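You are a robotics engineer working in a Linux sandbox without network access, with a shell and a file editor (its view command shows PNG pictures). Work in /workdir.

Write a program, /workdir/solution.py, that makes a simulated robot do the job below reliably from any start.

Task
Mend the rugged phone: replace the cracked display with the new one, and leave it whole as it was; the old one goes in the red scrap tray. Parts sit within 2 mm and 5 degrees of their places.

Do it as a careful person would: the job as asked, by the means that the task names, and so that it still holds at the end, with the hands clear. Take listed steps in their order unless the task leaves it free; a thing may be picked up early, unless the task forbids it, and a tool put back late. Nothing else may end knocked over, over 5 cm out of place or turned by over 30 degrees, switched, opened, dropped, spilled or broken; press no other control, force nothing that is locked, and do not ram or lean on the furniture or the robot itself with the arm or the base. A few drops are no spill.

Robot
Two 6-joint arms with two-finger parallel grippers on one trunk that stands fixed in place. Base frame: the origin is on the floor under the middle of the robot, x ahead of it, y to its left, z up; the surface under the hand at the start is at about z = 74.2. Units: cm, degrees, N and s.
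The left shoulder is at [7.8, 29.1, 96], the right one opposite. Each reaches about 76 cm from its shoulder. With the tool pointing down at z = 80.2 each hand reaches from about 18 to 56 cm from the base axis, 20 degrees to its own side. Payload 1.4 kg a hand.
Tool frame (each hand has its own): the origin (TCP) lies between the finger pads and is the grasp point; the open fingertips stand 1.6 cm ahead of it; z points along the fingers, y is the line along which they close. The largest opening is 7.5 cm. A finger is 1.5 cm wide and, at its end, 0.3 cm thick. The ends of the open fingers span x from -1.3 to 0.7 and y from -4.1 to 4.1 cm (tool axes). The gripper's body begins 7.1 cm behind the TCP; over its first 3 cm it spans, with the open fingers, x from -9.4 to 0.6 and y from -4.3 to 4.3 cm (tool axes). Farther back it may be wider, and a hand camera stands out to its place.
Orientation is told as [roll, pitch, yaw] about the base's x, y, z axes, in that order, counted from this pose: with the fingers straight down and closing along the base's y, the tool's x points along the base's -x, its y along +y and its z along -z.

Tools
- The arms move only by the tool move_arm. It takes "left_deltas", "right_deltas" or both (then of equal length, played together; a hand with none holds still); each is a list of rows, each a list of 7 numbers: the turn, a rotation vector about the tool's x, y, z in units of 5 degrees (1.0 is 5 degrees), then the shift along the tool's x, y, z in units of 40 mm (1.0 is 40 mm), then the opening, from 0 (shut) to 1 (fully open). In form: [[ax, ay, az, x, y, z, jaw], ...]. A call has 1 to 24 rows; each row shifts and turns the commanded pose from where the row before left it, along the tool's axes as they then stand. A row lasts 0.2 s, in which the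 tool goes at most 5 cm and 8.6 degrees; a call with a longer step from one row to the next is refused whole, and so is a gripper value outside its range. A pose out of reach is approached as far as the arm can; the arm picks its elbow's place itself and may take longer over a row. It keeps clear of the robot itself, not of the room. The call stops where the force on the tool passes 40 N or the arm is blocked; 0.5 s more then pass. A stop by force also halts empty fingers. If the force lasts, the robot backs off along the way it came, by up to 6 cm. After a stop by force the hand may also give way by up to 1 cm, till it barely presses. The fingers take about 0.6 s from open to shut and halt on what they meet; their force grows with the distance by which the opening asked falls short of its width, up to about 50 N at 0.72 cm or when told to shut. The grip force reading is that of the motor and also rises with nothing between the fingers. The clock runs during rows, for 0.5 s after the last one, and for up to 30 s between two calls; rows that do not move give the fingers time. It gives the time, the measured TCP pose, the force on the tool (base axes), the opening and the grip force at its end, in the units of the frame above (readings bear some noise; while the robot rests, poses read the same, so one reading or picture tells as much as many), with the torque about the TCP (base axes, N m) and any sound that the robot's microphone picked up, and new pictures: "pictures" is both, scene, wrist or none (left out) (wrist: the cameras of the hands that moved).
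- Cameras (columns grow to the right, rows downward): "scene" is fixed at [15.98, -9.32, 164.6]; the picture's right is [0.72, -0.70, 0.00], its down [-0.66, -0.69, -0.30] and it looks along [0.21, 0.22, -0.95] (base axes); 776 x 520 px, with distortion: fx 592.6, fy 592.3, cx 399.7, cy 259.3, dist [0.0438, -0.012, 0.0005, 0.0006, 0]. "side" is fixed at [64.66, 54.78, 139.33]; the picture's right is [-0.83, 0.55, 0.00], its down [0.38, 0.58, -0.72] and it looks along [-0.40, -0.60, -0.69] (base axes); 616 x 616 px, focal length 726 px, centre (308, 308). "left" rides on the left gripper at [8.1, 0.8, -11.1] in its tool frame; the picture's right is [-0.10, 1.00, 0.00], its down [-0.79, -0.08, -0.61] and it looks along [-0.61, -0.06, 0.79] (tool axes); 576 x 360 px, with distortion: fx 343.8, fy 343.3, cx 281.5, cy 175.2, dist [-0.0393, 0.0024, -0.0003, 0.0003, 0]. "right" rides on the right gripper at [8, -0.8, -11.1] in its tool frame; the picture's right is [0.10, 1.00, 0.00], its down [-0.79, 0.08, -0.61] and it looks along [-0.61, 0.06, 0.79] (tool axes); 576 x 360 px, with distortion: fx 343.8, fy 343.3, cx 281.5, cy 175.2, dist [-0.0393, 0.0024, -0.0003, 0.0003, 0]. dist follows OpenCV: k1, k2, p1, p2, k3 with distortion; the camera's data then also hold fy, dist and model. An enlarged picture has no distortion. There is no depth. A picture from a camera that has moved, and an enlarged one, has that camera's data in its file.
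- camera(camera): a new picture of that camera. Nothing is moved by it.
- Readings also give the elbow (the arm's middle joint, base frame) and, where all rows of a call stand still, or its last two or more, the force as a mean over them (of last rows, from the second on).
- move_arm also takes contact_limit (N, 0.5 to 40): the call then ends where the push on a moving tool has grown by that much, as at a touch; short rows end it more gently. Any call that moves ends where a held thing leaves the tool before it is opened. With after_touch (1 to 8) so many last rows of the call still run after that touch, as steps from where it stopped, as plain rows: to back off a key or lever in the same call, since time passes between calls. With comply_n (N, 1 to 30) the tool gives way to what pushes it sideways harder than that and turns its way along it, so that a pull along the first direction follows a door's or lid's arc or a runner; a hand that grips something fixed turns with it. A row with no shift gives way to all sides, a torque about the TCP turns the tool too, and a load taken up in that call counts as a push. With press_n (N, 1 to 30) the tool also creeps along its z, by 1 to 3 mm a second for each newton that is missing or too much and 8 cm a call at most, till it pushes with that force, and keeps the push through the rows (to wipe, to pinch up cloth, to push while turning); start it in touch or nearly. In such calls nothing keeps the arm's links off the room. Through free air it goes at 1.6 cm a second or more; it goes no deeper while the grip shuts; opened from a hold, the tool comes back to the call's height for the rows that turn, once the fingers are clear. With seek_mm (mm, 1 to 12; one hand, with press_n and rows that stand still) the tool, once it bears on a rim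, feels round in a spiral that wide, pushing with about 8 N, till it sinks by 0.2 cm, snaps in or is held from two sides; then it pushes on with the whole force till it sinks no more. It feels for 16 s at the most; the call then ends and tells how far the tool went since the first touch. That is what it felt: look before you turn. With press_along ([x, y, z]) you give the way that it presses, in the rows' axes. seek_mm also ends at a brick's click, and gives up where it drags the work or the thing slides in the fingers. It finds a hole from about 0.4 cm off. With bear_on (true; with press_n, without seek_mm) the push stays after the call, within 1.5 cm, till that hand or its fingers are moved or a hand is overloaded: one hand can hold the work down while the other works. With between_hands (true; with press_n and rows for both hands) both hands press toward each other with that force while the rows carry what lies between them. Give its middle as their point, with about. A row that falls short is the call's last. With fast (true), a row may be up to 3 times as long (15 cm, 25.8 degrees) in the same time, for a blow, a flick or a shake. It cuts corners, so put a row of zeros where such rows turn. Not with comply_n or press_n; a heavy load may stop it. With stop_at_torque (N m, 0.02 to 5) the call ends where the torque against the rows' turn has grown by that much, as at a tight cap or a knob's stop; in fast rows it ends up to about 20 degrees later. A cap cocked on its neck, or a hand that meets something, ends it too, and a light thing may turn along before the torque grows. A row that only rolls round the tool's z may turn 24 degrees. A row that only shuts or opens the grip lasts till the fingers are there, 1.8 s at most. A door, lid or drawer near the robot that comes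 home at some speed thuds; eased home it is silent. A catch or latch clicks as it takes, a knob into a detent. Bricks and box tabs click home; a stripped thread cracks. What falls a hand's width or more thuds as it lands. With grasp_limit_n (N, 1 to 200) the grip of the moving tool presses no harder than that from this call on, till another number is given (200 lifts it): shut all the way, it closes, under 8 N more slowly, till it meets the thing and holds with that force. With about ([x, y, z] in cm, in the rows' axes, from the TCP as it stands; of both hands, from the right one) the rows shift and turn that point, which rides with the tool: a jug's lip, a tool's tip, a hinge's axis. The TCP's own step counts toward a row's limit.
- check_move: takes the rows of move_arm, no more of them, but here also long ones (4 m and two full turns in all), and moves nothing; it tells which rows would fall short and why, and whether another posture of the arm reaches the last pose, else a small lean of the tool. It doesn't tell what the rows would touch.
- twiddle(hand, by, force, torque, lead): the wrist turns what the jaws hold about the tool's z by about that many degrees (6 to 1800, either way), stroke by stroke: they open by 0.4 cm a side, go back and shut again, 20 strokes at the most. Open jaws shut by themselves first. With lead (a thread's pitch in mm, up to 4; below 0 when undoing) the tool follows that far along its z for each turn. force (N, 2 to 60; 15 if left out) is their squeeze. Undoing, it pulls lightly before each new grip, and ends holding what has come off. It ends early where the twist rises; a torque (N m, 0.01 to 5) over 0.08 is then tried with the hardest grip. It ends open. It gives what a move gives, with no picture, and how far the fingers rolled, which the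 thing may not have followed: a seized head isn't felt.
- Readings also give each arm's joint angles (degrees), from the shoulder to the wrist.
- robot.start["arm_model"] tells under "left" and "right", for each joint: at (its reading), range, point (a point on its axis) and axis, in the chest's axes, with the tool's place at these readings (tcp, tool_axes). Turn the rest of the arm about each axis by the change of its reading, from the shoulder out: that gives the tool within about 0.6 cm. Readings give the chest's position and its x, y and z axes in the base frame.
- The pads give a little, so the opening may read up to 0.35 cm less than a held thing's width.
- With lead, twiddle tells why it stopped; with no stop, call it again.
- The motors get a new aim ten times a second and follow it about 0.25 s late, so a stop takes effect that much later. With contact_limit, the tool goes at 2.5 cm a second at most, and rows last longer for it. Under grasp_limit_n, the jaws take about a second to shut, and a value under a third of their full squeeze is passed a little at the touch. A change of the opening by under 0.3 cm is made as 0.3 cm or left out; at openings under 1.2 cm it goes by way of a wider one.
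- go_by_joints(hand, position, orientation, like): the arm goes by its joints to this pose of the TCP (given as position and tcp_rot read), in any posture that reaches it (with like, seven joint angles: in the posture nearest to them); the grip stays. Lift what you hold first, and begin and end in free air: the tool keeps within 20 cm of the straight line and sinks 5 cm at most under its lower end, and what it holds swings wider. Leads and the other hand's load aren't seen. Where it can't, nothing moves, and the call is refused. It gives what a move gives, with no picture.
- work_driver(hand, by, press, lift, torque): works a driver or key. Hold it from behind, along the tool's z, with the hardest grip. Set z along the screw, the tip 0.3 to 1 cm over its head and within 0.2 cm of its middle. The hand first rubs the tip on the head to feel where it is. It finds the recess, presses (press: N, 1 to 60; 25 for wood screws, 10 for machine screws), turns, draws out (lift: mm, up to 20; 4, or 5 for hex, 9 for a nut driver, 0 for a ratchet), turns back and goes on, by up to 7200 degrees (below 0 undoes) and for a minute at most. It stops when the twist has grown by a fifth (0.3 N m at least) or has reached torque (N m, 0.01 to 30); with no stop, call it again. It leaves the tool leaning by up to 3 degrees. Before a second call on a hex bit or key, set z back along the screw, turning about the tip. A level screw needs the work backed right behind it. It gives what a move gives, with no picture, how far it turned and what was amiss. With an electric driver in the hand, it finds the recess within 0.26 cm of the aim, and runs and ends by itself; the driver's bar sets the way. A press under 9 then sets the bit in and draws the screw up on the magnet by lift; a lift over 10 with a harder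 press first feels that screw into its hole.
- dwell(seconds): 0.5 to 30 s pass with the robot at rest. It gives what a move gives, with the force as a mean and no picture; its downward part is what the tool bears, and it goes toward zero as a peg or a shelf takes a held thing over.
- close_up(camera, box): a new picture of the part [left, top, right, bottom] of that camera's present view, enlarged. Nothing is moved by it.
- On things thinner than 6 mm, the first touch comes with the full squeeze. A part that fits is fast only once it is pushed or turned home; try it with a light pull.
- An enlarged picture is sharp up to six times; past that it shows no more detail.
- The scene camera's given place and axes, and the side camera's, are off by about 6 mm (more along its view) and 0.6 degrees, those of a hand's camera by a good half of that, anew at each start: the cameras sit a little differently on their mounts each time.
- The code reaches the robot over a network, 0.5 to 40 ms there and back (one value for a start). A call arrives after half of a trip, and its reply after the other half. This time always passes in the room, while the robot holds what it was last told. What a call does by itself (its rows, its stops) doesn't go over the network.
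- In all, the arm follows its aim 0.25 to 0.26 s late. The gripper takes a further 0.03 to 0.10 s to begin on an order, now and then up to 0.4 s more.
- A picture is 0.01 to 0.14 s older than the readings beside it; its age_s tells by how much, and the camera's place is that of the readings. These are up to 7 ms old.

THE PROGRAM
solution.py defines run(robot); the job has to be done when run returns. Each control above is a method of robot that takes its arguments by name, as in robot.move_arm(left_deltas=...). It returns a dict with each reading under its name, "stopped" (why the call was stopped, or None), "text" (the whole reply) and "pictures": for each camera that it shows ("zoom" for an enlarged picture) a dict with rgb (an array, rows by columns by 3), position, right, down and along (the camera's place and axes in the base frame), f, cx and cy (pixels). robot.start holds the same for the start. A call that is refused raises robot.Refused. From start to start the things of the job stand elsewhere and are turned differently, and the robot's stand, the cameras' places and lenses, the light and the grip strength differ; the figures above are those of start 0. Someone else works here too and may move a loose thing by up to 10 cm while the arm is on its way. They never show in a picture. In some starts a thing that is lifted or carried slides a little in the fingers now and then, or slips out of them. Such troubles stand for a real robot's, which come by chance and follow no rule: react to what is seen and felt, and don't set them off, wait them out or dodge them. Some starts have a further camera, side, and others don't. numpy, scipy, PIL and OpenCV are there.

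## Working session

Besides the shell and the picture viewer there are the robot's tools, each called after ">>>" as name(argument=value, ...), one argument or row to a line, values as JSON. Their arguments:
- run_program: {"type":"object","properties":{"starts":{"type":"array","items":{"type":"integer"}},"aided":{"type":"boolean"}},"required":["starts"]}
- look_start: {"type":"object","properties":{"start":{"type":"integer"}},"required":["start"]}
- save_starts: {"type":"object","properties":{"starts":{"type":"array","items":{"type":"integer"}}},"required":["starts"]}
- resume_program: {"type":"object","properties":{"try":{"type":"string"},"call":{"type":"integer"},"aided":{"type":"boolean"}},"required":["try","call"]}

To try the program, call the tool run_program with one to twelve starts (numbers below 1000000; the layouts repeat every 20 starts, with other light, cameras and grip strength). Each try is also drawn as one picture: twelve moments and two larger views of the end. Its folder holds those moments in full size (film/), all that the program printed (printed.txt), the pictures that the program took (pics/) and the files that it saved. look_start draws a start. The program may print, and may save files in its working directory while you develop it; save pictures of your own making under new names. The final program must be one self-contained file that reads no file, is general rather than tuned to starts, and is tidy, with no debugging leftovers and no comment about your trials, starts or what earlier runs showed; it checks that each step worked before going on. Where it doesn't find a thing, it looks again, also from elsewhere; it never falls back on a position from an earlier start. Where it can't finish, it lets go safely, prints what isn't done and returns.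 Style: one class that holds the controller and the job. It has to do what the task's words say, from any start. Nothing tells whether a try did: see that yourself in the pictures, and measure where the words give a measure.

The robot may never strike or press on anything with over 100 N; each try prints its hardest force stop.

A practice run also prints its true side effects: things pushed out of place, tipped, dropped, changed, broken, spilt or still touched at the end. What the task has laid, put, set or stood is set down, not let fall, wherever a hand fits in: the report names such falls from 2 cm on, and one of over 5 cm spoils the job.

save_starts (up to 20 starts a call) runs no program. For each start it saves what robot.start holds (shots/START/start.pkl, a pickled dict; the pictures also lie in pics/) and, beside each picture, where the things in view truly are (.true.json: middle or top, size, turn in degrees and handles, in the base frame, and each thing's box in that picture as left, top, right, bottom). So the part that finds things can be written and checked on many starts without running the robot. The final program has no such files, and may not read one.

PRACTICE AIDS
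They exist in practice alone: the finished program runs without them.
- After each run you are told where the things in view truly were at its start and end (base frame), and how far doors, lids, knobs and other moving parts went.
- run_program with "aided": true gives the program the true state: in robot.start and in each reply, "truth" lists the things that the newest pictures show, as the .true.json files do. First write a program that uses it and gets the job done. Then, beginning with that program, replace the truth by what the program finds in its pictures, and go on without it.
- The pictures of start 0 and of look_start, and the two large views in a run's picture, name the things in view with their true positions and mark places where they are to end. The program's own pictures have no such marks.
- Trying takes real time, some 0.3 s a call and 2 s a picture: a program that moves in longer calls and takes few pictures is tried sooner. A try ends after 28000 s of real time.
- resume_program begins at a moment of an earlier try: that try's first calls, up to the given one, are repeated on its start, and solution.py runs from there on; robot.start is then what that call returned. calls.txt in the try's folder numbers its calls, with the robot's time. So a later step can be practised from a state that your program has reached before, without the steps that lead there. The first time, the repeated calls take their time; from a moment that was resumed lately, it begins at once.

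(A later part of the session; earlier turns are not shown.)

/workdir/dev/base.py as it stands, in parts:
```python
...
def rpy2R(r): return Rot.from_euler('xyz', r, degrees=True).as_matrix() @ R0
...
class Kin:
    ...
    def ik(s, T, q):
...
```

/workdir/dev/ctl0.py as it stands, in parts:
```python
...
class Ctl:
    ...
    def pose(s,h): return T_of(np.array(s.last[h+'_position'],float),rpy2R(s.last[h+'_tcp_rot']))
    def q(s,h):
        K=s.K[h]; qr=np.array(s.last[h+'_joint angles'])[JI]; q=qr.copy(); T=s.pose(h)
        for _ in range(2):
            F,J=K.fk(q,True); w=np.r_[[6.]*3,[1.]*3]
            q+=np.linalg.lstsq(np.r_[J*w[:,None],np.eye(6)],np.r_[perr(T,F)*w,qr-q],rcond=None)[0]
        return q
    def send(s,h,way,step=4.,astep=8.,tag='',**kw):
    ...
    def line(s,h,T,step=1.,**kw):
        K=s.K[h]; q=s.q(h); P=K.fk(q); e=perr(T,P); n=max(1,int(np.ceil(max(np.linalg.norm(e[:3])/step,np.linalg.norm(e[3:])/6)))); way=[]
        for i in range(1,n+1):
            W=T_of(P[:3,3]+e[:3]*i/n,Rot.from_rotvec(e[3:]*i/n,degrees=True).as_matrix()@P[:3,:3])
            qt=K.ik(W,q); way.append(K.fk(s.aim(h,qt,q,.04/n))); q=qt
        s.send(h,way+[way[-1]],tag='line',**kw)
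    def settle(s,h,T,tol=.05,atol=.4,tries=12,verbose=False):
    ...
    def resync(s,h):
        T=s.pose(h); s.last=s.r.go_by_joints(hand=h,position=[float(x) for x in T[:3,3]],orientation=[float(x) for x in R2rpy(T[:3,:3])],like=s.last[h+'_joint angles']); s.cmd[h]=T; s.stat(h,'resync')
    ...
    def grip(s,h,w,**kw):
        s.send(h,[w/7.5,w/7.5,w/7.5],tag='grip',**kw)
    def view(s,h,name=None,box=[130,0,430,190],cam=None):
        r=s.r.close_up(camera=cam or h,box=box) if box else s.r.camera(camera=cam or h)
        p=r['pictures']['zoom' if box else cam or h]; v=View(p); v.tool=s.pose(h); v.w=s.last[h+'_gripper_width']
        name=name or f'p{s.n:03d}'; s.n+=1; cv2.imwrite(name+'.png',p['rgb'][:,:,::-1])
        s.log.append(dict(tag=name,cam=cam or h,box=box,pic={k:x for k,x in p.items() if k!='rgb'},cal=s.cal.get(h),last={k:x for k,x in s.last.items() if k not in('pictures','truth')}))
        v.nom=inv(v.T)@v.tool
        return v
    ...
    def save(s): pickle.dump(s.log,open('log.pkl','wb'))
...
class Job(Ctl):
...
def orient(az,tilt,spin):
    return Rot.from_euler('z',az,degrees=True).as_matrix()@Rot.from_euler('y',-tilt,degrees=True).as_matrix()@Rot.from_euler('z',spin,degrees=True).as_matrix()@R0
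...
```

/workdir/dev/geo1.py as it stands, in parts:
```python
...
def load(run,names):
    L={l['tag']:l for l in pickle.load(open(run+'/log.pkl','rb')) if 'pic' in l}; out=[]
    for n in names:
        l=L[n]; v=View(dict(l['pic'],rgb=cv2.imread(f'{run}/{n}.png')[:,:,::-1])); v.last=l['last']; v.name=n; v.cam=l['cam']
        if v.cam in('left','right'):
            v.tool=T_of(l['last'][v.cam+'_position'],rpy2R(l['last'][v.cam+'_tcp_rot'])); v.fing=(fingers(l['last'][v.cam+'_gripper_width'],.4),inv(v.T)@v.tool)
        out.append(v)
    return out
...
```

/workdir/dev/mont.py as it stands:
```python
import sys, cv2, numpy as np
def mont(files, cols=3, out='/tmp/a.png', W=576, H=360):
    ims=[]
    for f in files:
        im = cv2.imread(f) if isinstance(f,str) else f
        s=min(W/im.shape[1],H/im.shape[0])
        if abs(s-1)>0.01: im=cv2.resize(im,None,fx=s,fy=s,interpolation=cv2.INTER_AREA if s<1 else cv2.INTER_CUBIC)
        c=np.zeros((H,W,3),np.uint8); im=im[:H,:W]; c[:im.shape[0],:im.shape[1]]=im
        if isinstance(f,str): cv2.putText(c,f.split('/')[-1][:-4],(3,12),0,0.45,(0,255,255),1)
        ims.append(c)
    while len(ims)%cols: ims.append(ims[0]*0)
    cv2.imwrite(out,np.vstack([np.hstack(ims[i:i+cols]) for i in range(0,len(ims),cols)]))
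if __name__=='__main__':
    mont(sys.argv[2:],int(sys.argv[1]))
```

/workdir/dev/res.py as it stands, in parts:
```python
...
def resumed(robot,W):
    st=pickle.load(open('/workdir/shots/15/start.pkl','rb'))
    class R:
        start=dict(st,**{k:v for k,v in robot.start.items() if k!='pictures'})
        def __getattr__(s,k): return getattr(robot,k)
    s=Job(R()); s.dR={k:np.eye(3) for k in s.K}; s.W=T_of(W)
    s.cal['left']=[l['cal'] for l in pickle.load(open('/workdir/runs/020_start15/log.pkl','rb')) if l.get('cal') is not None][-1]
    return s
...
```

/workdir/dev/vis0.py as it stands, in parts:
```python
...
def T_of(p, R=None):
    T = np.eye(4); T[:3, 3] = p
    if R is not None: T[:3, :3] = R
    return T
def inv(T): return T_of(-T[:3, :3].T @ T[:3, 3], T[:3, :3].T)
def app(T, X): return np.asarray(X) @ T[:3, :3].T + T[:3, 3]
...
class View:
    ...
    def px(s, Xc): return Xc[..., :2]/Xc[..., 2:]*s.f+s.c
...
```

View /tmp/a.png

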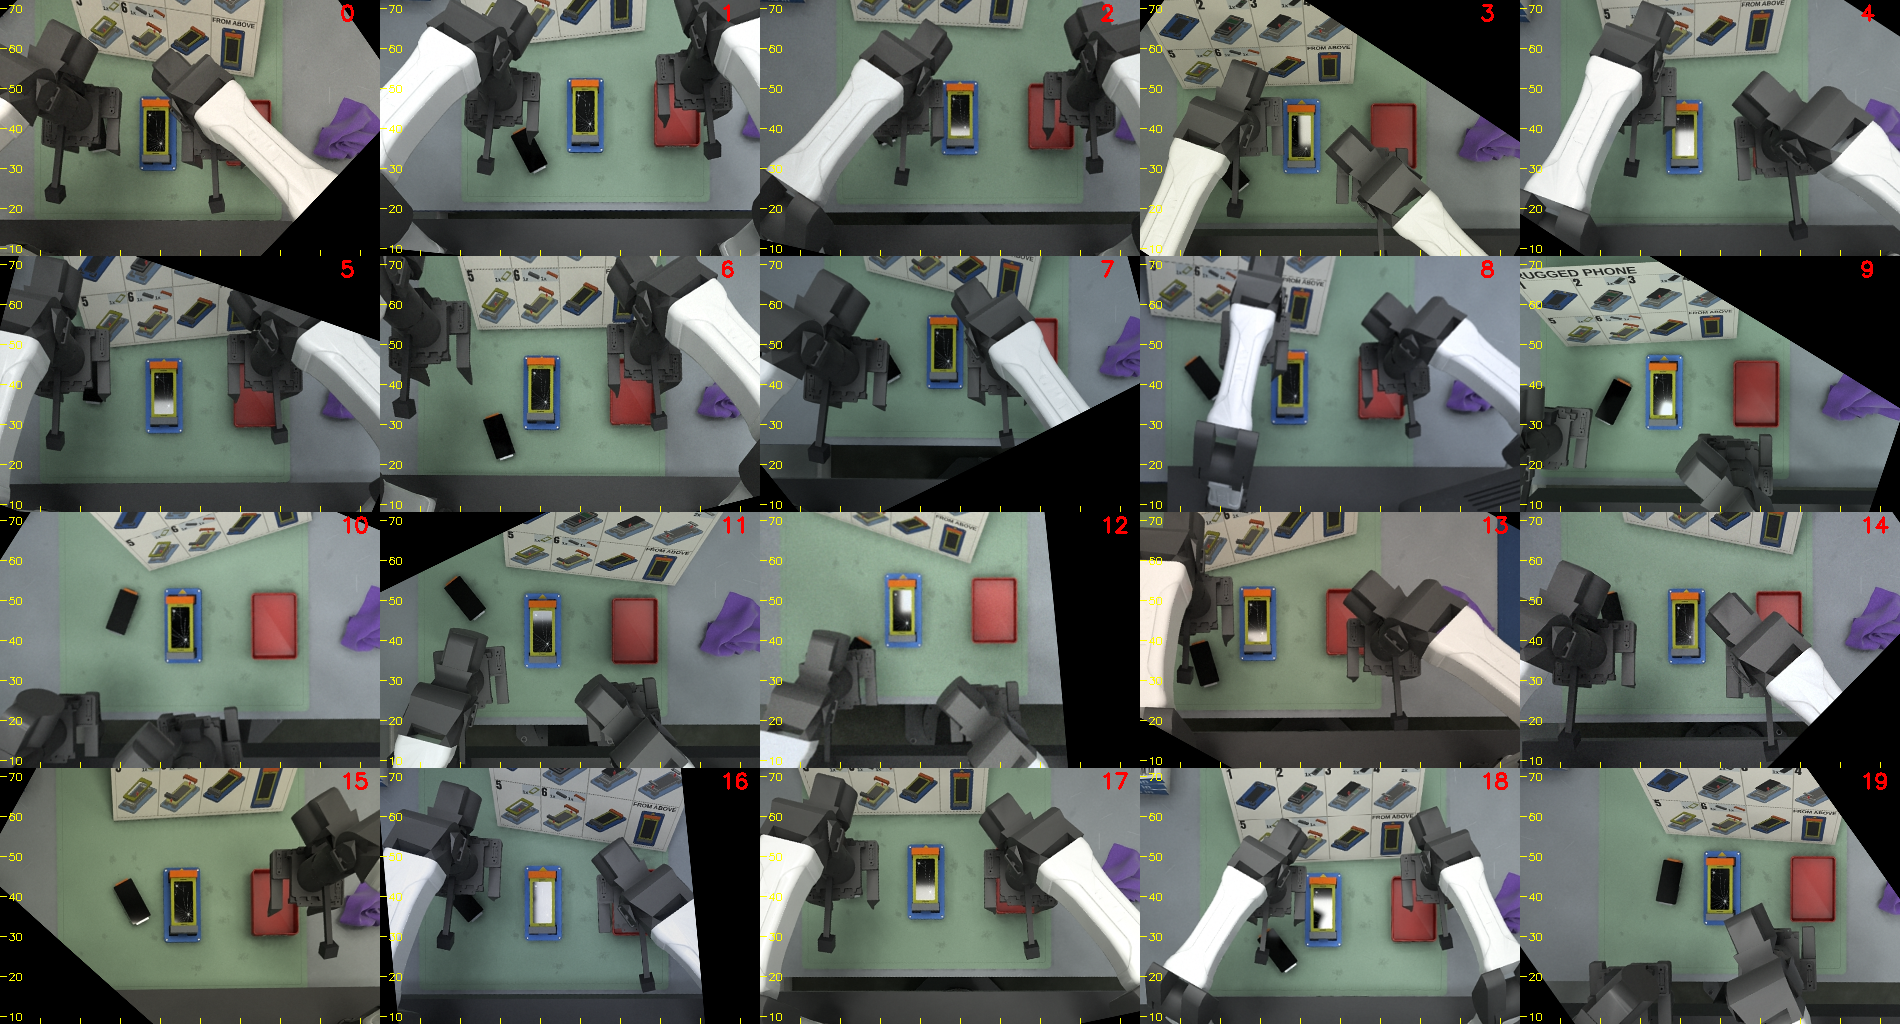

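```bash
cd /workdir; cat dev/hand.py; cat dev/search2.py; python3 - <<'EOF'
import pickle,numpy as np
st=pickle.load(open('shots/15/start.pkl','rb'))
print(st['arm_model']['left']); print([k for k in st]); print(st['text'][:1500])
EOF
```

```text
import sys; sys.path.insert(0,'/workdir/dev')
from base import *; from vis0 import app, inv
import itertools
from scipy.spatial import ConvexHull
def box(x,y,z): return np.array(list(itertools.product(x,y,z)),float)
def cyl(c,ax,r,l0,l1,n=10):
    ax=np.array(ax,float); u=np.cross(ax,[.3,.5,.81]); u/=np.linalg.norm(u); v=np.cross(ax,u); a=np.arange(n)*2*np.pi/n
    return np.concatenate([np.array(c)+ax*l+r*(np.cos(a)[:,None]*u+np.sin(a)[:,None]*v) for l in(l0,l1)])
def hand(w,side=1):
    P=[]
    for s in(1,-1):
        P.append(np.array([[x,s*(w/2+y),z] for z,x0,th in((1.6,-.5,.27),(0,-1.9,.55),(-5.2,-6,2.4)) for x in(x0,.65) for y in(0,th)]))
        P.append(box((-6.,.65),(s*w/2,s*(w/2+2.4)),(-5.2,-7.1)))
        P.append(box((-9.4,.65),(s*(w/2-.5),s*(w/2+3.5)),(-6.2,-7.3)))
    P.append(box((-9.4,.65),(-4.3,4.3),(-7.1,-10.1)))
    P.append(cyl([-4.38,0,0],[0,0,1],3,-10,-18))
    P.append(cyl([8.1,.8*side,-11.1],[-.61,-.06*side,.79],1.5,-2.6,-.4,6))
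    return P
def links(K,q):
    """hulls of wrist motor and forearm in base frame"""
    T=np.eye(4); A=[];P=[]
    Rs=Rot.from_rotvec(K.ax*(np.asarray(q)-K.q0)[:,None],degrees=True).as_matrix()
    for i in range(6):
        A.append(T[:3,:3]@K.ax[i]);P.append(T[:3,:3]@K.pt[i]+T[:3,3]); T=T@T_of(K.pt[i]-Rs[i]@K.pt[i],Rs[i])
    f=P[3]-P[2]; L=np.linalg.norm(f)
    return [cyl(P[4],A[4],3.2,*((-6,5.5) if (A[4]@(P[4]-P[5]))>0 else (-5.5,6))),cyl(P[3],A[3],3.3,-4,4),cyl(P[2],f/L,3.8,0,L),np.r_[cyl(P[4],A[4],2,-2,2),cyl(P[3],A[3],3,-3,3)]]
if __name__=='__main__':
    from mont import mont
    run='/workdir/runs/012_start15'; L=[l for l in pickle.load(open(run+'/log.pkl','rb')) if 'pic' in l]
    st=pickle.load(open('/workdir/shots/15/start.pkl','rb')); K=Kin(st,'left'); ims=[]
    for l in L:
        im=cv2.imread(f"{run}/{l['tag']}.png"); im=(255*(im/255.)**.6).astype(np.uint8); T=T_of(l['last']['left_position'],rpy2R(l['last']['left_tcp_rot']))
        for H in [app(T,x) for x in hand(l['last']['left_gripper_width'])]+links(K,np.array(l['last']['left_joint angles'])[JI]):
            uv=project(l['pic'],H); cv2.polylines(im,[cv2.convexHull(uv.astype(np.float32)).astype(np.int32)],True,(0,255,255),1)
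        ims.append(im)
    mont([ims[i] for i in(0,1,3,4,7,8,10,11)],4,W=480,H=480)
from search import *
KP=np.array([80,80,80,10,10,10.])
def fmax(q,t=.25):
    T,J=KK['right'].fk(q,True); Jr=J[:3]*180/np.pi/100; C=Jr@np.diag(1/KP)@Jr.T*100; best=0
    for a in np.arange(8)*np.pi/4:
        f=np.array([t*np.cos(a),t*np.sin(a),-1]); c=np.linalg.norm(C@f)-np.linalg.norm(f)/2.5
        best=max(best,min(4./max(c,1e-3),35))
    return best
if __name__=='__main__':
  for o in((75,62,60),(60,45,75),(75,68,-90),(45,30,-45),(35,48,-80)):
    q=ik('right',T_of([38,4.5,74.2],np.eye(3))@tipT([0,0,2.95],orient(*o)))[0]; print(o,q,fmax(q,0),fmax(q))
  for name,x,pitch,w,tips in(('orange',6.67,0,6.8,(0,2,4)),('orange',6.67,-15,6.8,(0,2,4)),('grey',-6.67,-14,6.8,(-2,0,1,2)),('bezel',4,-10,6.2,(-4,-2,0))):
    Tw,tree=worker(x,(0,pitch,0),w); res=[]
    for tx in tips:
      for az in range(0,181,15):
        for tilt in(25,35,45,55,65,72):
          for spin in range(-180,180,15):
            T=tipT([tx,0,2.95],orient(az,tilt,spin)); X=app(T,HC); e=envclear(X[far])
            if e<1.3: continue
            d=tree.query(X[::2],distance_upper_bound=6)[0].min()
            if d<1.2: continue
            ms=[];fs=[]
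            for L in LAY[:3]+LAY[6:]:
                b=ik('right',T_of([*L,74.2],np.eye(3))@T); ms.append(b[1] if b else -99)
                if ms[-1]<3: break
                fs.append(fmax(b[0]))
            if min(ms)>=3: res.append((min(fs),min(d,6),e,tx,az,tilt,spin,min(ms),max(fs)))
    res.sort(reverse=True); print(name,pitch,len(res))
    for tx in tips:
        for r in [r for r in res if r[3]==tx][:4]: print('   ',np.array(r))
{'at': [-33.96, 5.14, 0.0, 91.71, 82.97, 90.04, -33.37], 'range': [[-148.0, 173.0], [-88.0, 118.0], [0.0, 0.0], [2.0, 175.0], [-88.0, 88.0], [2.0, 178.0], [-118.0, 118.0]], 'point': [[6.0, 30.0, -4.09], [7.66, 31.12, 0.0], [7.66, 31.12, 0.0], [9.62, 32.44, 26.29], [30.39, 46.43, 29.33], [33.68, 48.65, 21.94], [30.42, 46.45, 18.4]], 'axis': [[0.0, 0.0, -1.0], [-0.5587, 0.8294, 0.0], [0.0, 0.0, 0.0], [-0.5587, 0.8294, 0.0], [-0.5587, 0.8294, 0.0], [0.8294, 0.5587, 0.0031], [-0.0021, -0.0023, 1.0]], 'slides': [False, False, False, False, False, False, False], 'tcp': [26.04, 46.43, 5.29], 'tool_axes': [[-0.9999, -0.0104, -0.0021], [-0.0104, 0.9999, 0.0023], [0.0021, 0.0023, -1.0]]}
['stopped', 'text', 'time_s', 'left_position', 'left_tcp_rot', 'left_ft_force', 'left_ft_torque', 'left_gripper_width', 'left_gripper_force', 'left_joint angles', 'left_elbow', 'right_position', 'right_tcp_rot', 'right_ft_force', 'right_ft_torque', 'right_gripper_width', 'right_gripper_force', 'right_joint angles', 'right_elbow', 'chest position', 'chest axes', 'pictures', 'arm_model']
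time_s: 0.0
left_position: [26.03, 46.43, 101.3]
left_tcp_rot: [0.1, -0.1, 0.6]
left_ft_force: [-0.2, 0.4, -0.2]
left_ft_torque: [-0.03, 0.0, 0.02]
left_gripper_width: 7.49
left_gripper_force: 0.1
left_joint angles: [-34.0, 5.1, 0.0, 91.7, 83.0, 90.0, -33.4]
left_elbow: [9.61, 32.38, 122.28]
right_position: [30.35, -14.08, 95.8]
right_tcp_rot: [-0.4, -0.3, 0.9]
right_ft_force: [0.3, -0.2, -0.5]
right_ft_torque: [-0.02, 0.0, 0.02]
right_gripper_width: 7.49
right_gripper_force: 0.0
right_joint angles: [29.3, 12.5, 0.0, 95.7, 71.7, 90.5, 28.4]
right_elbow: [12.7, -26.2, 121.78]
chest position: [0.01, -0.0, 95.99]
chest axes: [[1.0, 0.0, 0.0], [0.0, 1.0, 0.0], [0.0, 0.0, 1.0]]
```

```bash
cd /workdir; grep -n "close_up" runs/020_start15/calls.txt | tr '\n' ';'; head -3 runs/022_start15/calls.txt; tail -2 runs/022_start15/calls.txt; cat > dev/e23.py <<'EOF'
def run(robot):
    s=resumed(robot,[38.1,4.8,74.25])
    try: go(s,'left')
    finally: s.save()
def show(s,name,P):
    s.send('left',[T_of(P,rpy2R([0,0,0]))],step=3)
    for k,(az,tilt,d) in enumerate(((60,85,(-3,-8,-1)),(20,85,(-7,-5,-1)),(100,80,(2,-9,1)))):
        s.send('right',[T_of(np.array(P)+d+np.array([-2,-5,0]),orient(az,tilt,0)),T_of(np.array(P)+d,orient(az,tilt,0))],step=3)
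        s.view('right',f'{name}{k}',box=None)
        T=s.view('right',f'{name}{k}',box=None); uv=T.px(app(inv(T.T),[np.array(P)-[0,0,1.5]]))[0]
        b=[int(np.clip(uv[0]-110,0,356)),int(np.clip(uv[1]-70,0,220))]; s.view('right',f'{name}{k}z',box=[b[0],b[1],b[0]+220,b[1]+140])
    s.send('right',[T_of([30,-15,96],orient(60,85,0))],step=3)
def go(s,h):
    s.resync(h); s.resync('right'); s.jaw['left']=0.; s.jaw['right']=0.
    P=s.pose(h); s.send('right',[T_of([30,-20,96],orient(40,60,0)),T_of([30,-15,96],orient(60,85,0))],step=3)
    s.send(h,[T_of([40,8,88],rpy2R([0,0,0]))],step=3)
    show(s,'bezel',[42,10,97])
    s.send(h,[T_of([44,8,88],rpy2R([0,0,0]))],step=3); s.send('right',[T_of([25,-30,96],orient(0,30,0))],step=3)
    s.line(h,T_of([42,-4.4,80],rpy2R([0,0,0])),2); s.line(h,T_of([42,-4.4,75.9],rpy2R([0,0,0]))); s.grip(h,7.5); s.line(h,T_of([42,-4.4,82],rpy2R([0,0,0])))
    T=T_of([26.2,23.3,76.3],rpy2R([0,0,0])); s.line(h,T_of([0,0,5])@T,3); s.view(h,'o0'); s.line(h,T); s.settle(h,T,.1,tries=3); s.grip(h,0,grasp_limit_n=25); s.view(h,'o1'); s.line(h,T_of([0,0,10])@T,3)
    s.send('right',[T_of([30,-20,96],orient(40,60,0)),T_of([30,-15,96],orient(60,85,0))],step=3)
    show(s,'orange',[40,10,97])
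EOF
cat dev/base.py dev/vis0.py dev/ctl0.py dev/res.py dev/e23.py > solution.py
```

```text
4:4 5.1 s close_up;17:17 22.5 s close_up;20:20 24.7 s close_up;29:29 32.9 s close_up;30:30 32.9 s close_up;43:43 47.1 s close_up;45:45 48.3 s close_up;48:48 51.7 s close_up;61:61 71.9 s close_up;63:63 73.2 s close_up;73:73 82.5 s close_up;74:74 82.5 s close_up;83:83 95.3 s close_up;85:85 96.4 s close_up;88:88 101.1 s close_up;93:93 108.2 s close_up;98:98 112.2 s close_up;105:105 119.0 s close_up;106:106 119.0 s close_up;112:112 123.5 s close_up;117:117 132.0 s close_up;120:120 135.6 s close_up;122:122 137.6 s close_up;125:125 141.0 s close_up;127:127 142.8 s close_up;128:128 142.8 s close_up;130:130 144.1 s close_up;131:131 144.1 s close_up;133:133 145.2 s close_up;134:134 145.2 s close_up;136:136 148.8 s close_up;137:137 148.8 s close_up;139:139 149.9 s close_up;140:140 149.9 s close_up;142:142 151.0 s close_up;143:143 151.1 s close_up;145:145 156.2 s close_up;146:146 156.2 s close_up;1 1.1 s move_arm
2 3.8 s move_arm
3 5.1 s move_arm
247 252.4 s close_up
248 252.4 s close_up
```

>>> resume_program(
  try="020_start15",
  call=117,
)

```text
start 15: the program ran to its end; ended at 183 s after 48 calls; force stops 0; side effects: rp orange is still touched; picture: runs/023_start15/film.png
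truly, at the start (base frame, cm): rugged phone body middle [38.0, 4.5, 76.3], turned -90.0 degrees; new display middle [38.8, 16.9, 75.5], turned -63.0 degrees; phone bezel middle [38.0, 4.5, 77.0], turned -90.0 degrees; orange bumper middle [44.6, 4.5, 77.1], turned -90.0 degrees; grey bumper middle [31.4, 4.5, 77.1], turned -90.0 degrees; cracked display middle [38.0, 4.5, 76.8], turned -90.0 degrees; scrap top [38.0, -18.0, 74.6], turned -90.0 degrees; red scrap tray middle [38.0, -18.0, 75.4], turned -90.0 degrees; purple cloth middle [36.8, -43.2, 75.5], its own corners [[40.0, -36.5, 74.2], [33.7, -41.9, 74.1], [31.2, -53.6, 74.1], [47.6, -42.1, 74.1]], 25% lying open; screen rest middle [38.8, 16.9, 74.7], turned -66.0 degrees; leaflet middle [69.7, 0.6, 87.5], turned -88.0 degrees
truly, at the end (base frame, cm): rugged phone body middle [37.9, 11.3, 76.0], turned 92.0 degrees; new display middle [38.9, 16.8, 76.1], turned -64.0 degrees; display bracket middle [28.6, 12.2, 74.7], turned 157.0 degrees; phone bezel middle [36.0, -5.4, 74.5], turned -89.0 degrees; orange bumper middle [39.6, 10.0, 95.4], turned -90.0 degrees; grey bumper middle [40.3, 26.5, 74.9], turned -90.0 degrees; cracked display middle [37.8, 11.8, 75.6], turned 92.0 degrees; scrap top [38.0, -18.0, 74.6], turned -90.0 degrees; screen rest middle [38.8, 16.9, 74.7], turned -66.0 degrees; red scrap tray middle [38.0, -18.0, 75.4], turned -90.0 degrees; leaflet middle [69.7, 0.6, 87.5], turned -88.0 degrees; purple cloth middle [36.8, -43.2, 75.5], its own corners [[40.0, -36.5, 74.2], [33.7, -41.9, 74.1], [31.2, -53.6, 74.1], [47.6, -42.1, 74.1]], 25% lying open
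resync     n=0 t=133 p=[44.28, 4.78, 82.18] e=[-0.03 -0.02 -0.05  0.    0.    0.  ] F=[-0.4, 0.2, -0.6] w=5.94 g=26.1 
resync     n=0 t=133 p=[31.79, -25.23, 92.01] e=[ 0.02 -0.01 -0.01  0.   -0.1   0.  ] F=[-0.2, -0.6, 0.9] w=0.0 g=41.4 
REACH  can: row 4 (row 4: joint 4 at its end (1 is at the shoulder); short by 1.0 cm and 0.0 degrees)
right_position: [30.28, 
REACH  can: row 6 (row 6: the arm would meet the robot's body; short by 1.0 cm and 5.0 degrees)
right joints allow a turn abou
REACH  can: row 9 (row 9: joint 3 at its end (1 is at the shoulder); short by 0.4 cm and 3.0 degrees)
right joints allow a tur
```

View /workdir/runs/023_start15/film.png

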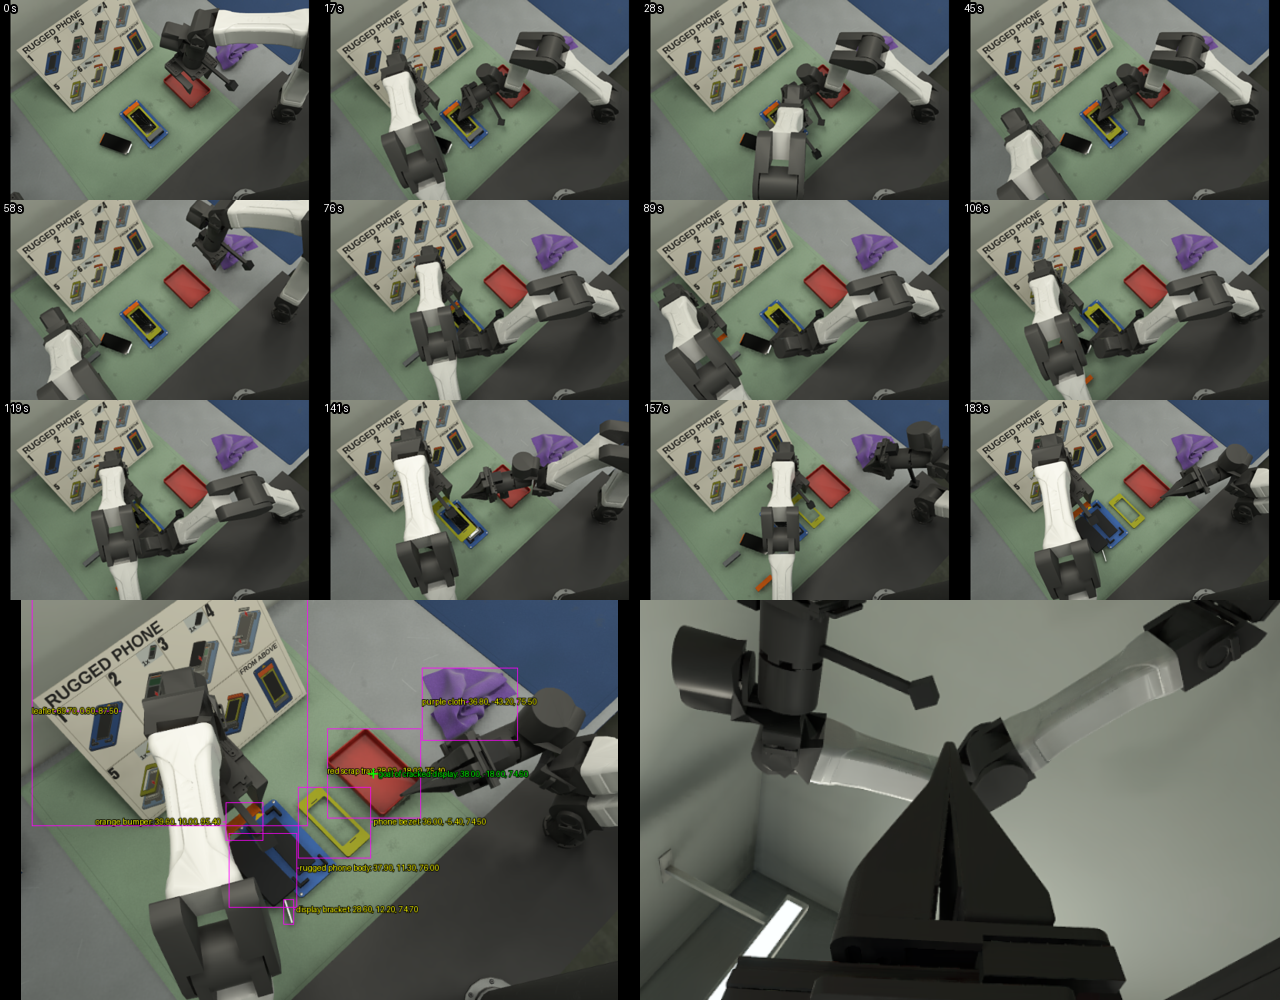

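```bash
cd /workdir/runs/023_start15; rm -f /tmp/a.png; python3 ../../dev/mont.py 3 bezel0z.png bezel1z.png bezel2z.png orange0z.png orange1z.png orange2z.png o0.png o1.png orange0.png
```

```text
(no output)
```

View /tmp/a.png

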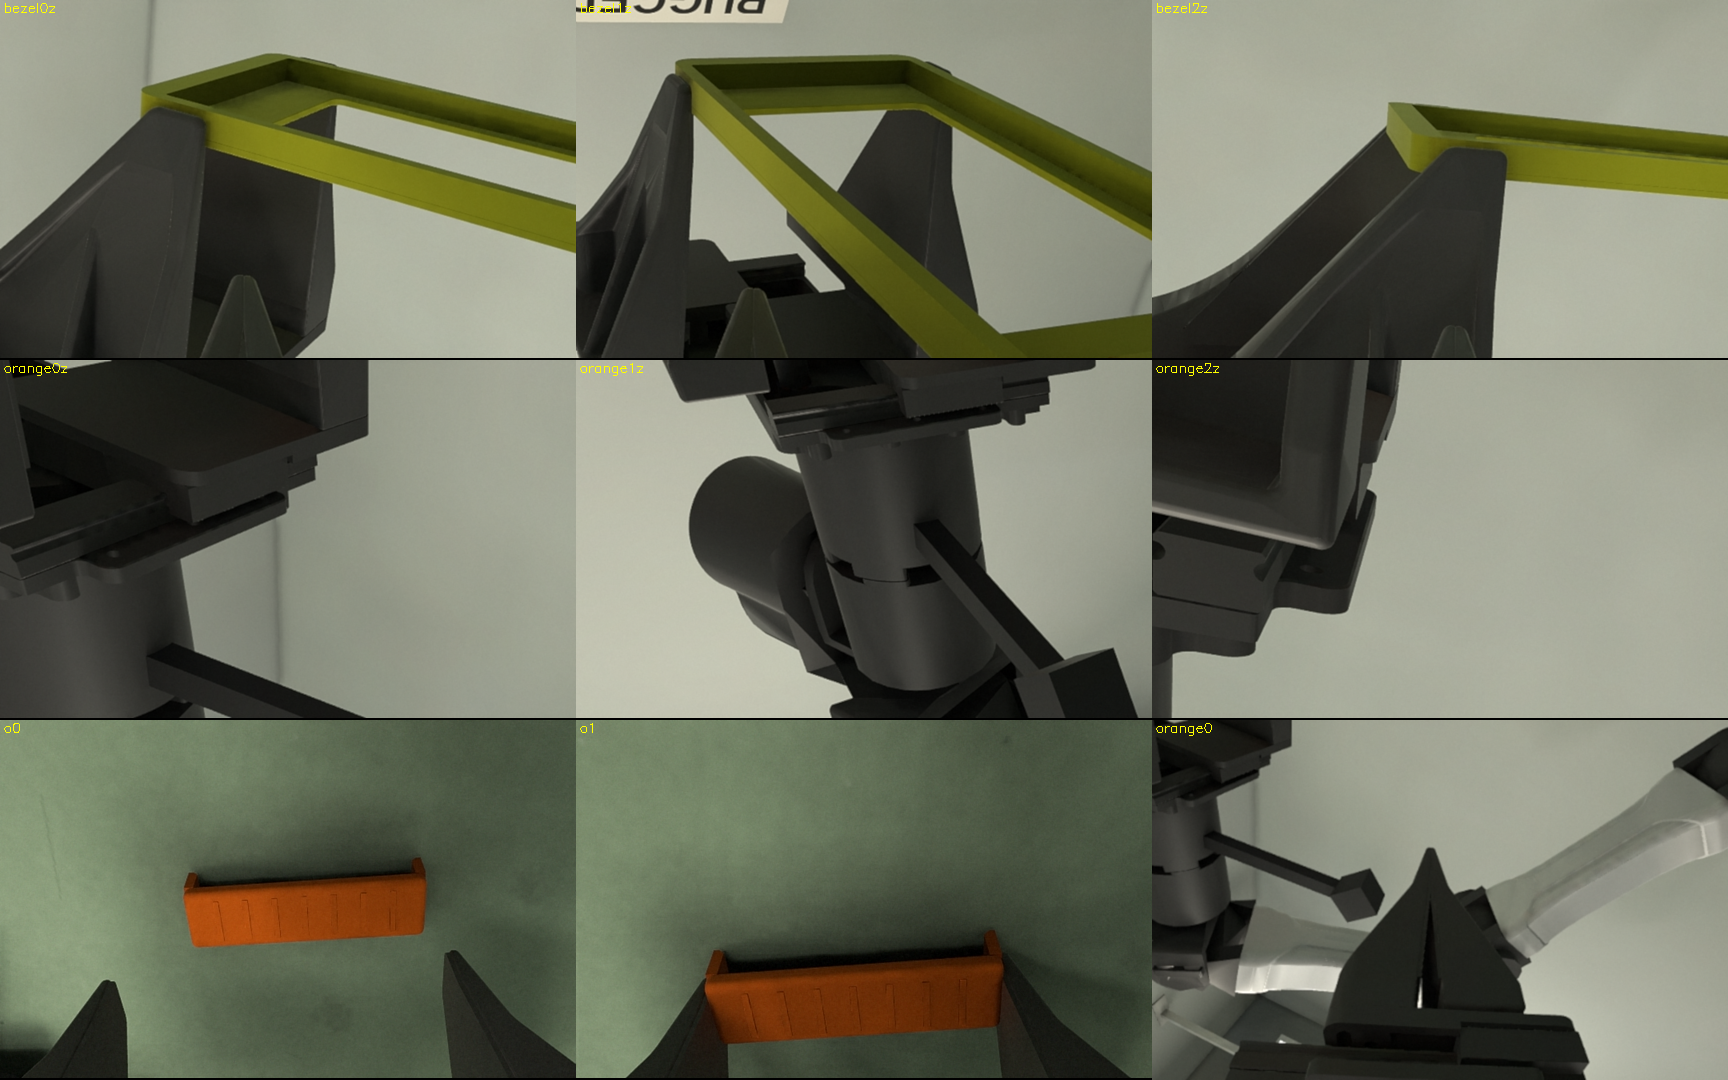

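```bash
cd /workdir/runs/; rm -f /tmp/a.png; python3 - <<'EOF'
import sys; sys.path.insert(0,'/workdir/dev')
from mont import *
def g(f,b): 
    im=cv2.imread(f)[b[1]:b[3],b[0]:b[2]]; return (255*(im/255.)**.6).astype(np.uint8)
mont([g('020_start15/grey_p3.png',(130,60,480,280)),g('020_start15/grey_p0.png',(100,130,480,358)),g('020_start15/grey_b.png',(60,100,500,358)),g('023_start15/bezel1z.png',(80,30,400,200)),g('023_start15/bezel0z.png',(120,30,400,200)),g('023_start15/bezel2z.png',(220,80,450,200))],2,W=900,H=520)
EOF
```

```text
(no output)
```

View /tmp/a.png

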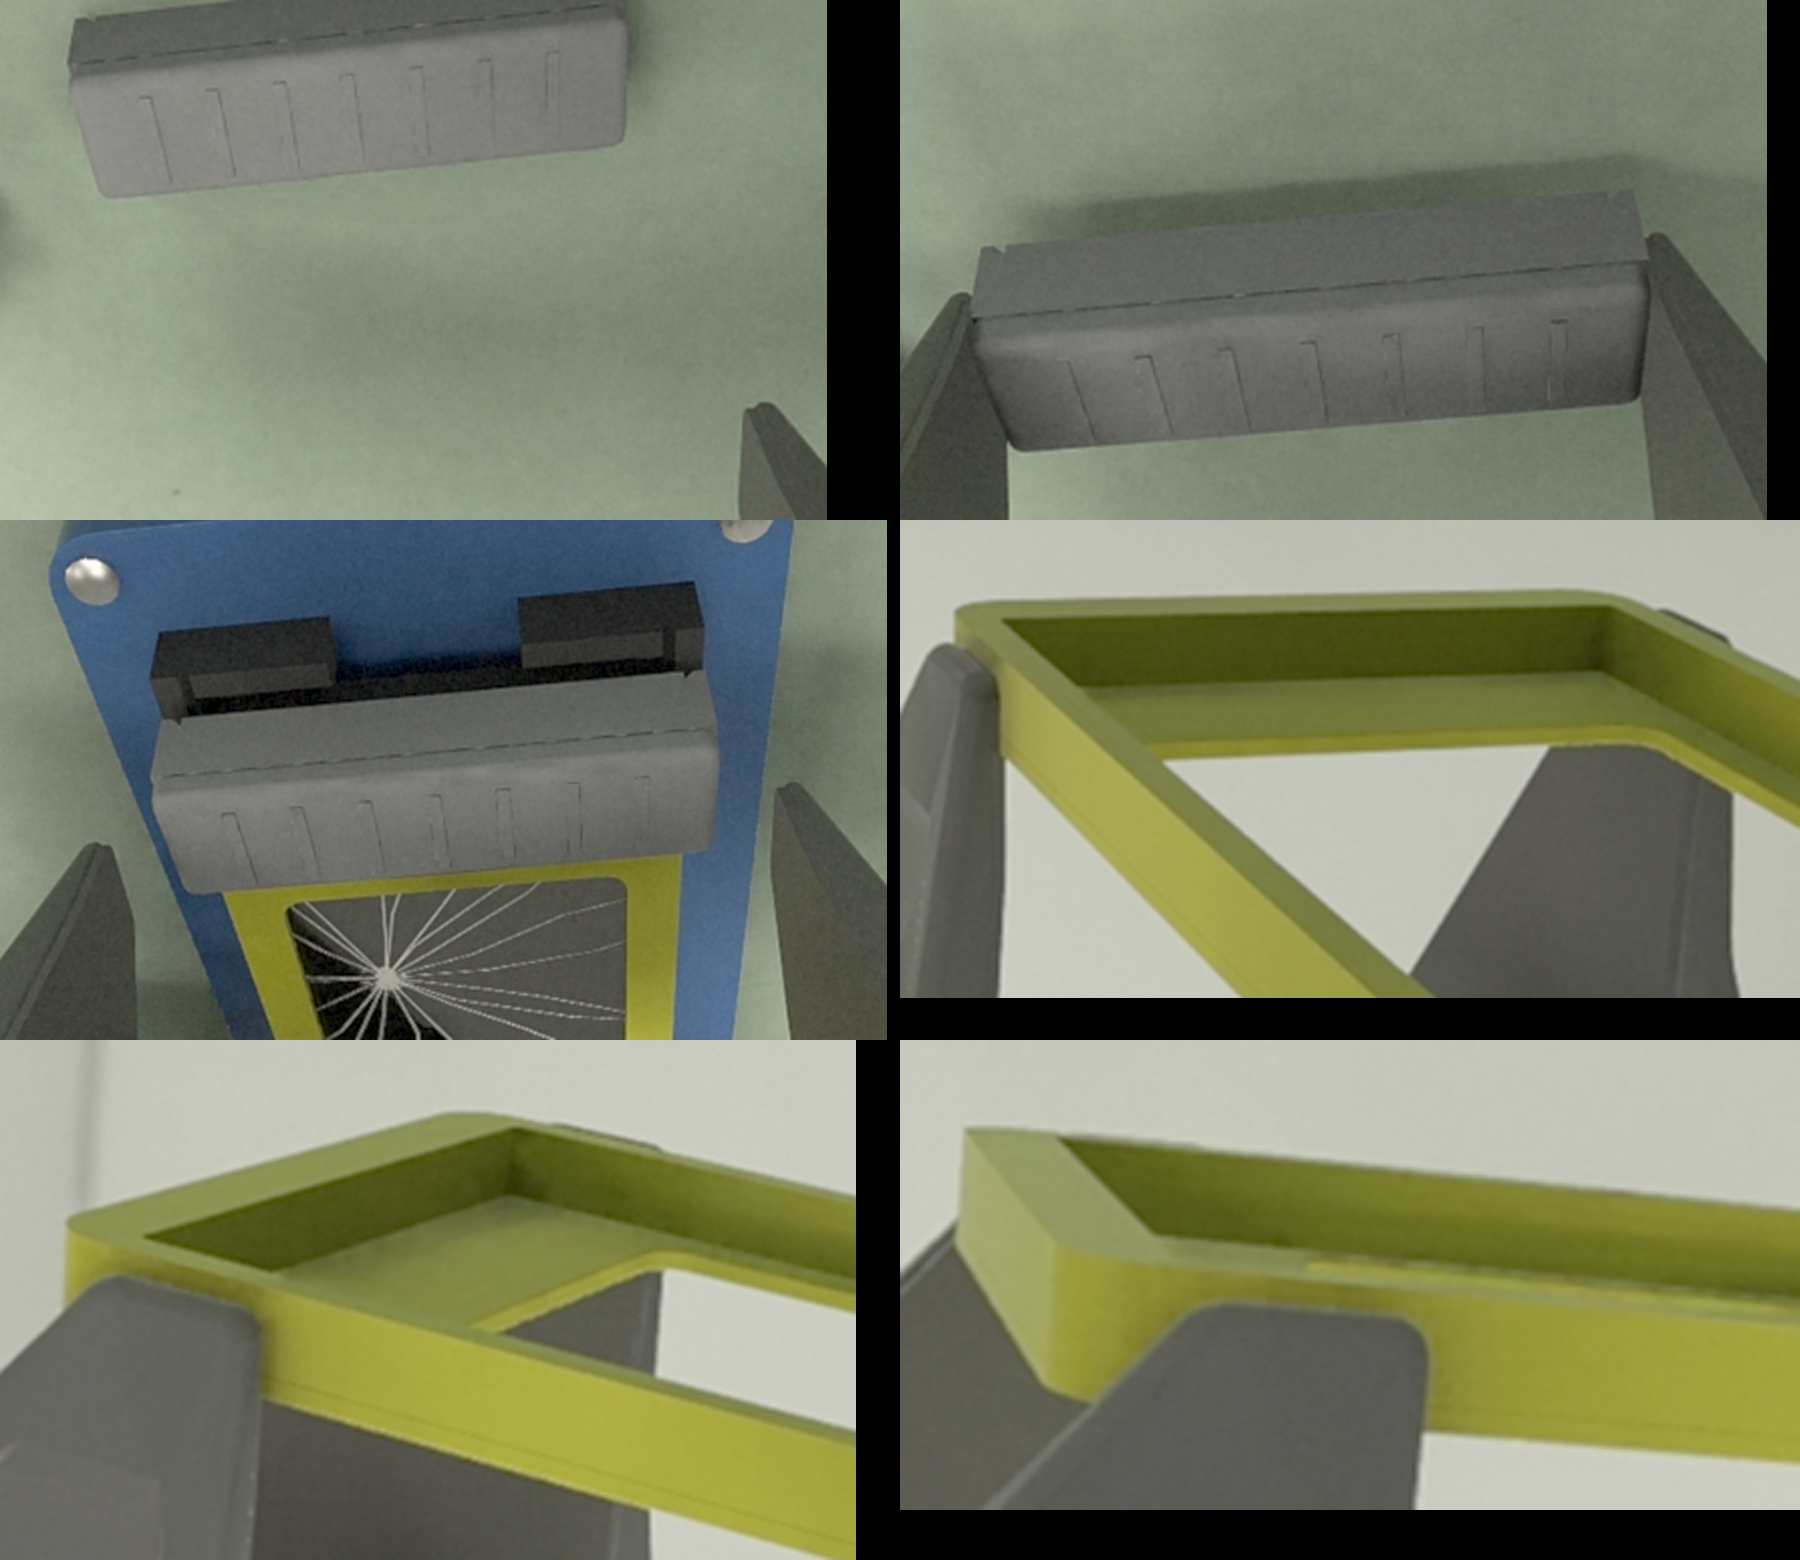

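```bash
cd /workdir; cat > dev/e24.py <<'EOF'
def run(robot):
    s=Job(robot); h='left'; K=s.K[h]; data=[]
    s.send('right',[T_of([28,-35,95],rpy2R([0,0,0]))])
    for P,pitch in (([38,4.5,90],0),([44,4.5,90],-15)):
        R=rpy2R([0,pitch,0]); s.send(h,[T_of(np.array(P)+[0,0,2],R)],step=3); s.send(h,[T_of(P,R)],step=1); T=T_of(P,R)
        for st,n,rows in ((.1,30,1),(.04,40,1),(.2,20,4)):
            for i in range(n):
                way=[T_of([0,0,-st*(k+1)/rows])@T for k in range(rows)]; T=way[-1]
                s.send(h,way); data.append((pitch,st,T,s.pose(h),s.q(h),K.ik(T,s.q(h))))
    pickle.dump(data,open('data.pkl','wb'))
EOF
cat dev/base.py dev/vis0.py dev/ctl0.py dev/res.py dev/e24.py > solution.py
```

```text
(no output)
```

>>> run_program(
  starts=[15],
)

```text
start 15: the program ran to its end; ended at 159 s after 185 calls; force stops 0; side effects: none; picture: runs/024_start15/film.png
truly, at the start (base frame, cm): rugged phone body middle [38.0, 4.5, 76.3], turned -90.0 degrees; new display middle [38.8, 16.9, 75.5], turned -63.0 degrees; phone bezel middle [38.0, 4.5, 77.0], turned -90.0 degrees; orange bumper middle [44.6, 4.5, 77.1], turned -90.0 degrees; grey bumper middle [31.4, 4.5, 77.1], turned -90.0 degrees; cracked display middle [38.0, 4.5, 76.8], turned -90.0 degrees; scrap top [38.0, -18.0, 74.6], turned -90.0 degrees; red scrap tray middle [38.0, -18.0, 75.4], turned -90.0 degrees; purple cloth middle [36.8, -43.2, 75.5], its own corners [[40.0, -36.5, 74.2], [33.7, -41.9, 74.1], [31.2, -53.6, 74.1], [47.6, -42.1, 74.1]], 25% lying open; screen rest middle [38.8, 16.9, 74.7], turned -66.0 degrees; leaflet middle [69.7, 0.6, 87.5], turned -88.0 degrees
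truly, at the end (base frame, cm): rugged phone body middle [38.0, 4.5, 76.3], turned -90.0 degrees; new display middle [38.8, 16.9, 75.5], turned -63.0 degrees; phone bezel middle [38.0, 4.5, 77.0], turned -90.0 degrees; orange bumper middle [44.6, 4.5, 77.1], turned -90.0 degrees; grey bumper middle [31.4, 4.5, 77.1], turned -90.0 degrees; cracked display middle [38.0, 4.5, 76.8], turned -90.0 degrees; scrap top [38.0, -18.0, 74.6], turned -90.0 degrees; screen rest middle [38.8, 16.9, 74.7], turned -66.0 degrees; purple cloth middle [36.8, -43.2, 75.5], its own corners [[40.0, -36.5, 74.2], [33.7, -41.9, 74.1], [31.2, -53.6, 74.1], [47.6, -42.1, 74.1]], 25% lying open; red scrap tray middle [38.0, -18.0, 75.4], turned -90.0 degrees; leaflet middle [69.7, 0.6, 87.5], turned -88.0 degrees
```

```bash
cd /workdir; python3 - <<'EOF'
import pickle,numpy as np,glob
np.set_printoptions(precision=2,suppress=True,linewidth=170)
D=pickle.load(open(sorted(glob.glob('runs/*_start15'))[-1]+'/data.pkl','rb'))
for pitch in(0,-15):
  for st in(.1,.04,.2):
    d=[x for x in D if x[0]==pitch and x[1]==st]
    E=np.array([x[3][:3,3]-x[2][:3,3] for x in d])*10; L=np.array([x[5]-x[4] for x in d])
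    print(pitch,st,'sd mm',E[5:].std(0),'diff sd',np.diff(E[5:],axis=0).std(0),'lag',L[5:].mean(0),L[5:].std(0),'q',d[-1][4])
    if pitch==0:
        for k in range(3): print('   ',(E[:,k]-E[:,k].mean()).round(1))
EOF
```

```text
0 0.1 sd mm [0.37 0.53 0.4 ] diff sd [0.48 0.33 0.48] lag [ 0.4   1.41  0.68 -0.56  0.36  0.67] [0.05 0.05 0.12 0.07 0.02 0.05] q [34.72 40.52 71.67 66.15 89.69 34.4 ]
    [ 0.4  0.3 -0.5  0.4  0.6 -0.1 -0.2 -0.2  0.  -0.4 -0.4 -0.8  0.   0.5  0.4 -0.2  0.3  0.3 -0.5  0.1 -0.6  0.1 -0.3  0.2  0.7 -0.1 -0.5 -0.2  0.2  0.4]
    [ 0.9  0.7  1.1  0.5  0.3  0.4  0.7  0.6  0.5  0.5  0.4  0.5 -0.1 -0.3 -0.4  0.1 -0.2 -0.6  0.  -0.4 -0.1 -0.7 -0.3 -0.6 -0.8 -0.7 -0.3 -0.6 -1.  -1.3]
    [ 0.4  0.1 -0.5 -0.5  0.2 -0.3 -0.4 -0.9 -0.3 -0.6  0.1 -0.3 -0.2  0.2  0.2 -0.5  0.3  0.9  0.2  0.4  0.   0.4  0.5  0.   0.2  0.1 -0.6  0.2  0.2 -0.2]
0 0.04 sd mm [0.41 0.3  0.6 ] diff sd [0.33 0.26 0.47] lag [ 0.22  1.32  0.78 -0.59  0.31  0.6 ] [0.03 0.07 0.13 0.09 0.01 0.01] q [34.82 41.52 73.93 63.17 89.68 34.4 ]
    [ 0.4  0.3 -0.1 -0.  -0.1  0.2  0.4  0.3  0.3  0.2  0.5  0.4  0.5  0.6  0.5  0.4 -0.8 -0.8  0.1 -0.  -0.4 -0.4 -0.4  0.1  0.2  0.4  0.6  0.7  0.1  0.1 -0.1 -0.  -0.
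  0.1 -0.4 -0.4 -0.4 -0.5 -0.5 -0.3]
    [ 0.3  0.3  0.5  0.5  0.5  0.4  0.2  0.2  0.1  0.1 -0.1 -0.1 -0.2 -0.5 -0.5 -0.4  0.7  0.5  0.1  0.1  0.2  0.2  0.2 -0.3 -0.4 -0.4 -0.5 -0.7 -0.2 -0.2 -0.1 -0.2 -0.1
 -0.3 -0.1 -0.2 -0.1 -0.1 -0.1 -0.2]
    [ 0.2  0.5  0.3  0.6  0.9  0.6  0.5  0.8  0.5  0.8  0.6  0.9  0.6  0.2  0.5  0.8 -0.7 -0.5 -0.2  0.1 -0.9 -0.6 -0.3 -0.1  0.1 -0.1  0.1 -0.2 -1.  -0.7 -0.8 -0.5 -0.2
  0.  -1.2 -0.9 -0.6 -0.3 -0.7 -1. ]
0 0.2 sd mm [0.47 0.44 0.58] diff sd [0.46 0.35 0.9 ] lag [ 0.14  1.32  0.8  -0.6   0.31  0.53] [0.02 0.1  0.14 0.08 0.01 0.01] q [34.9  44.47 78.21 55.96 89.69 34.49]
    [-0.2  0.4 -0.4 -0.8 -0.3 -0.3 -0.1 -0.2  0.1 -1.  -0.3 -0.1  0.   0.   0.   0.8  0.8  0.7  0.6  0. ]
    [ 0.4  0.1  0.5  0.8  0.1  0.2  0.2  0.1 -0.2  0.7  0.2  0.   0.2  0.  -0.3 -0.7 -0.8 -0.7 -0.8 -0.4]
    [ 0.2  0.4  0.5 -0.1  0.5 -0.6 -0.3  0.7  0.6 -1.1  0.1  0.3 -0.6 -0.3 -0.9  0.2  0.3 -0.1  0.7 -0.9]
-15 0.1 sd mm [0.51 0.28 1.77] diff sd [0.36 0.29 0.63] lag [-0.32 -0.94  0.75 -0.61  0.66 -0.41] [0.02 0.29 0.16 0.12 0.03 0.01] q [34.18 41.31 72.82 53.79 97.68 33.41]
-15 0.04 sd mm [0.5  0.19 1.48] diff sd [0.3  0.18 0.33] lag [-0.22  0.05  0.61 -0.45  0.6  -0.37] [0.03 0.19 0.11 0.08 0.02 0.04] q [34.07 41.37 74.79 50.7  97.73 33.33]
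-15 0.2 sd mm [0.95 0.37 0.51] diff sd [0.49 0.35 0.62] lag [-0.11  0.95  1.09 -0.61  0.51 -0.32] [0.04 0.09 0.21 0.1  0.02 0.02] q [33.95 43.74 78.72 43.66 97.79 33.3 ]
```

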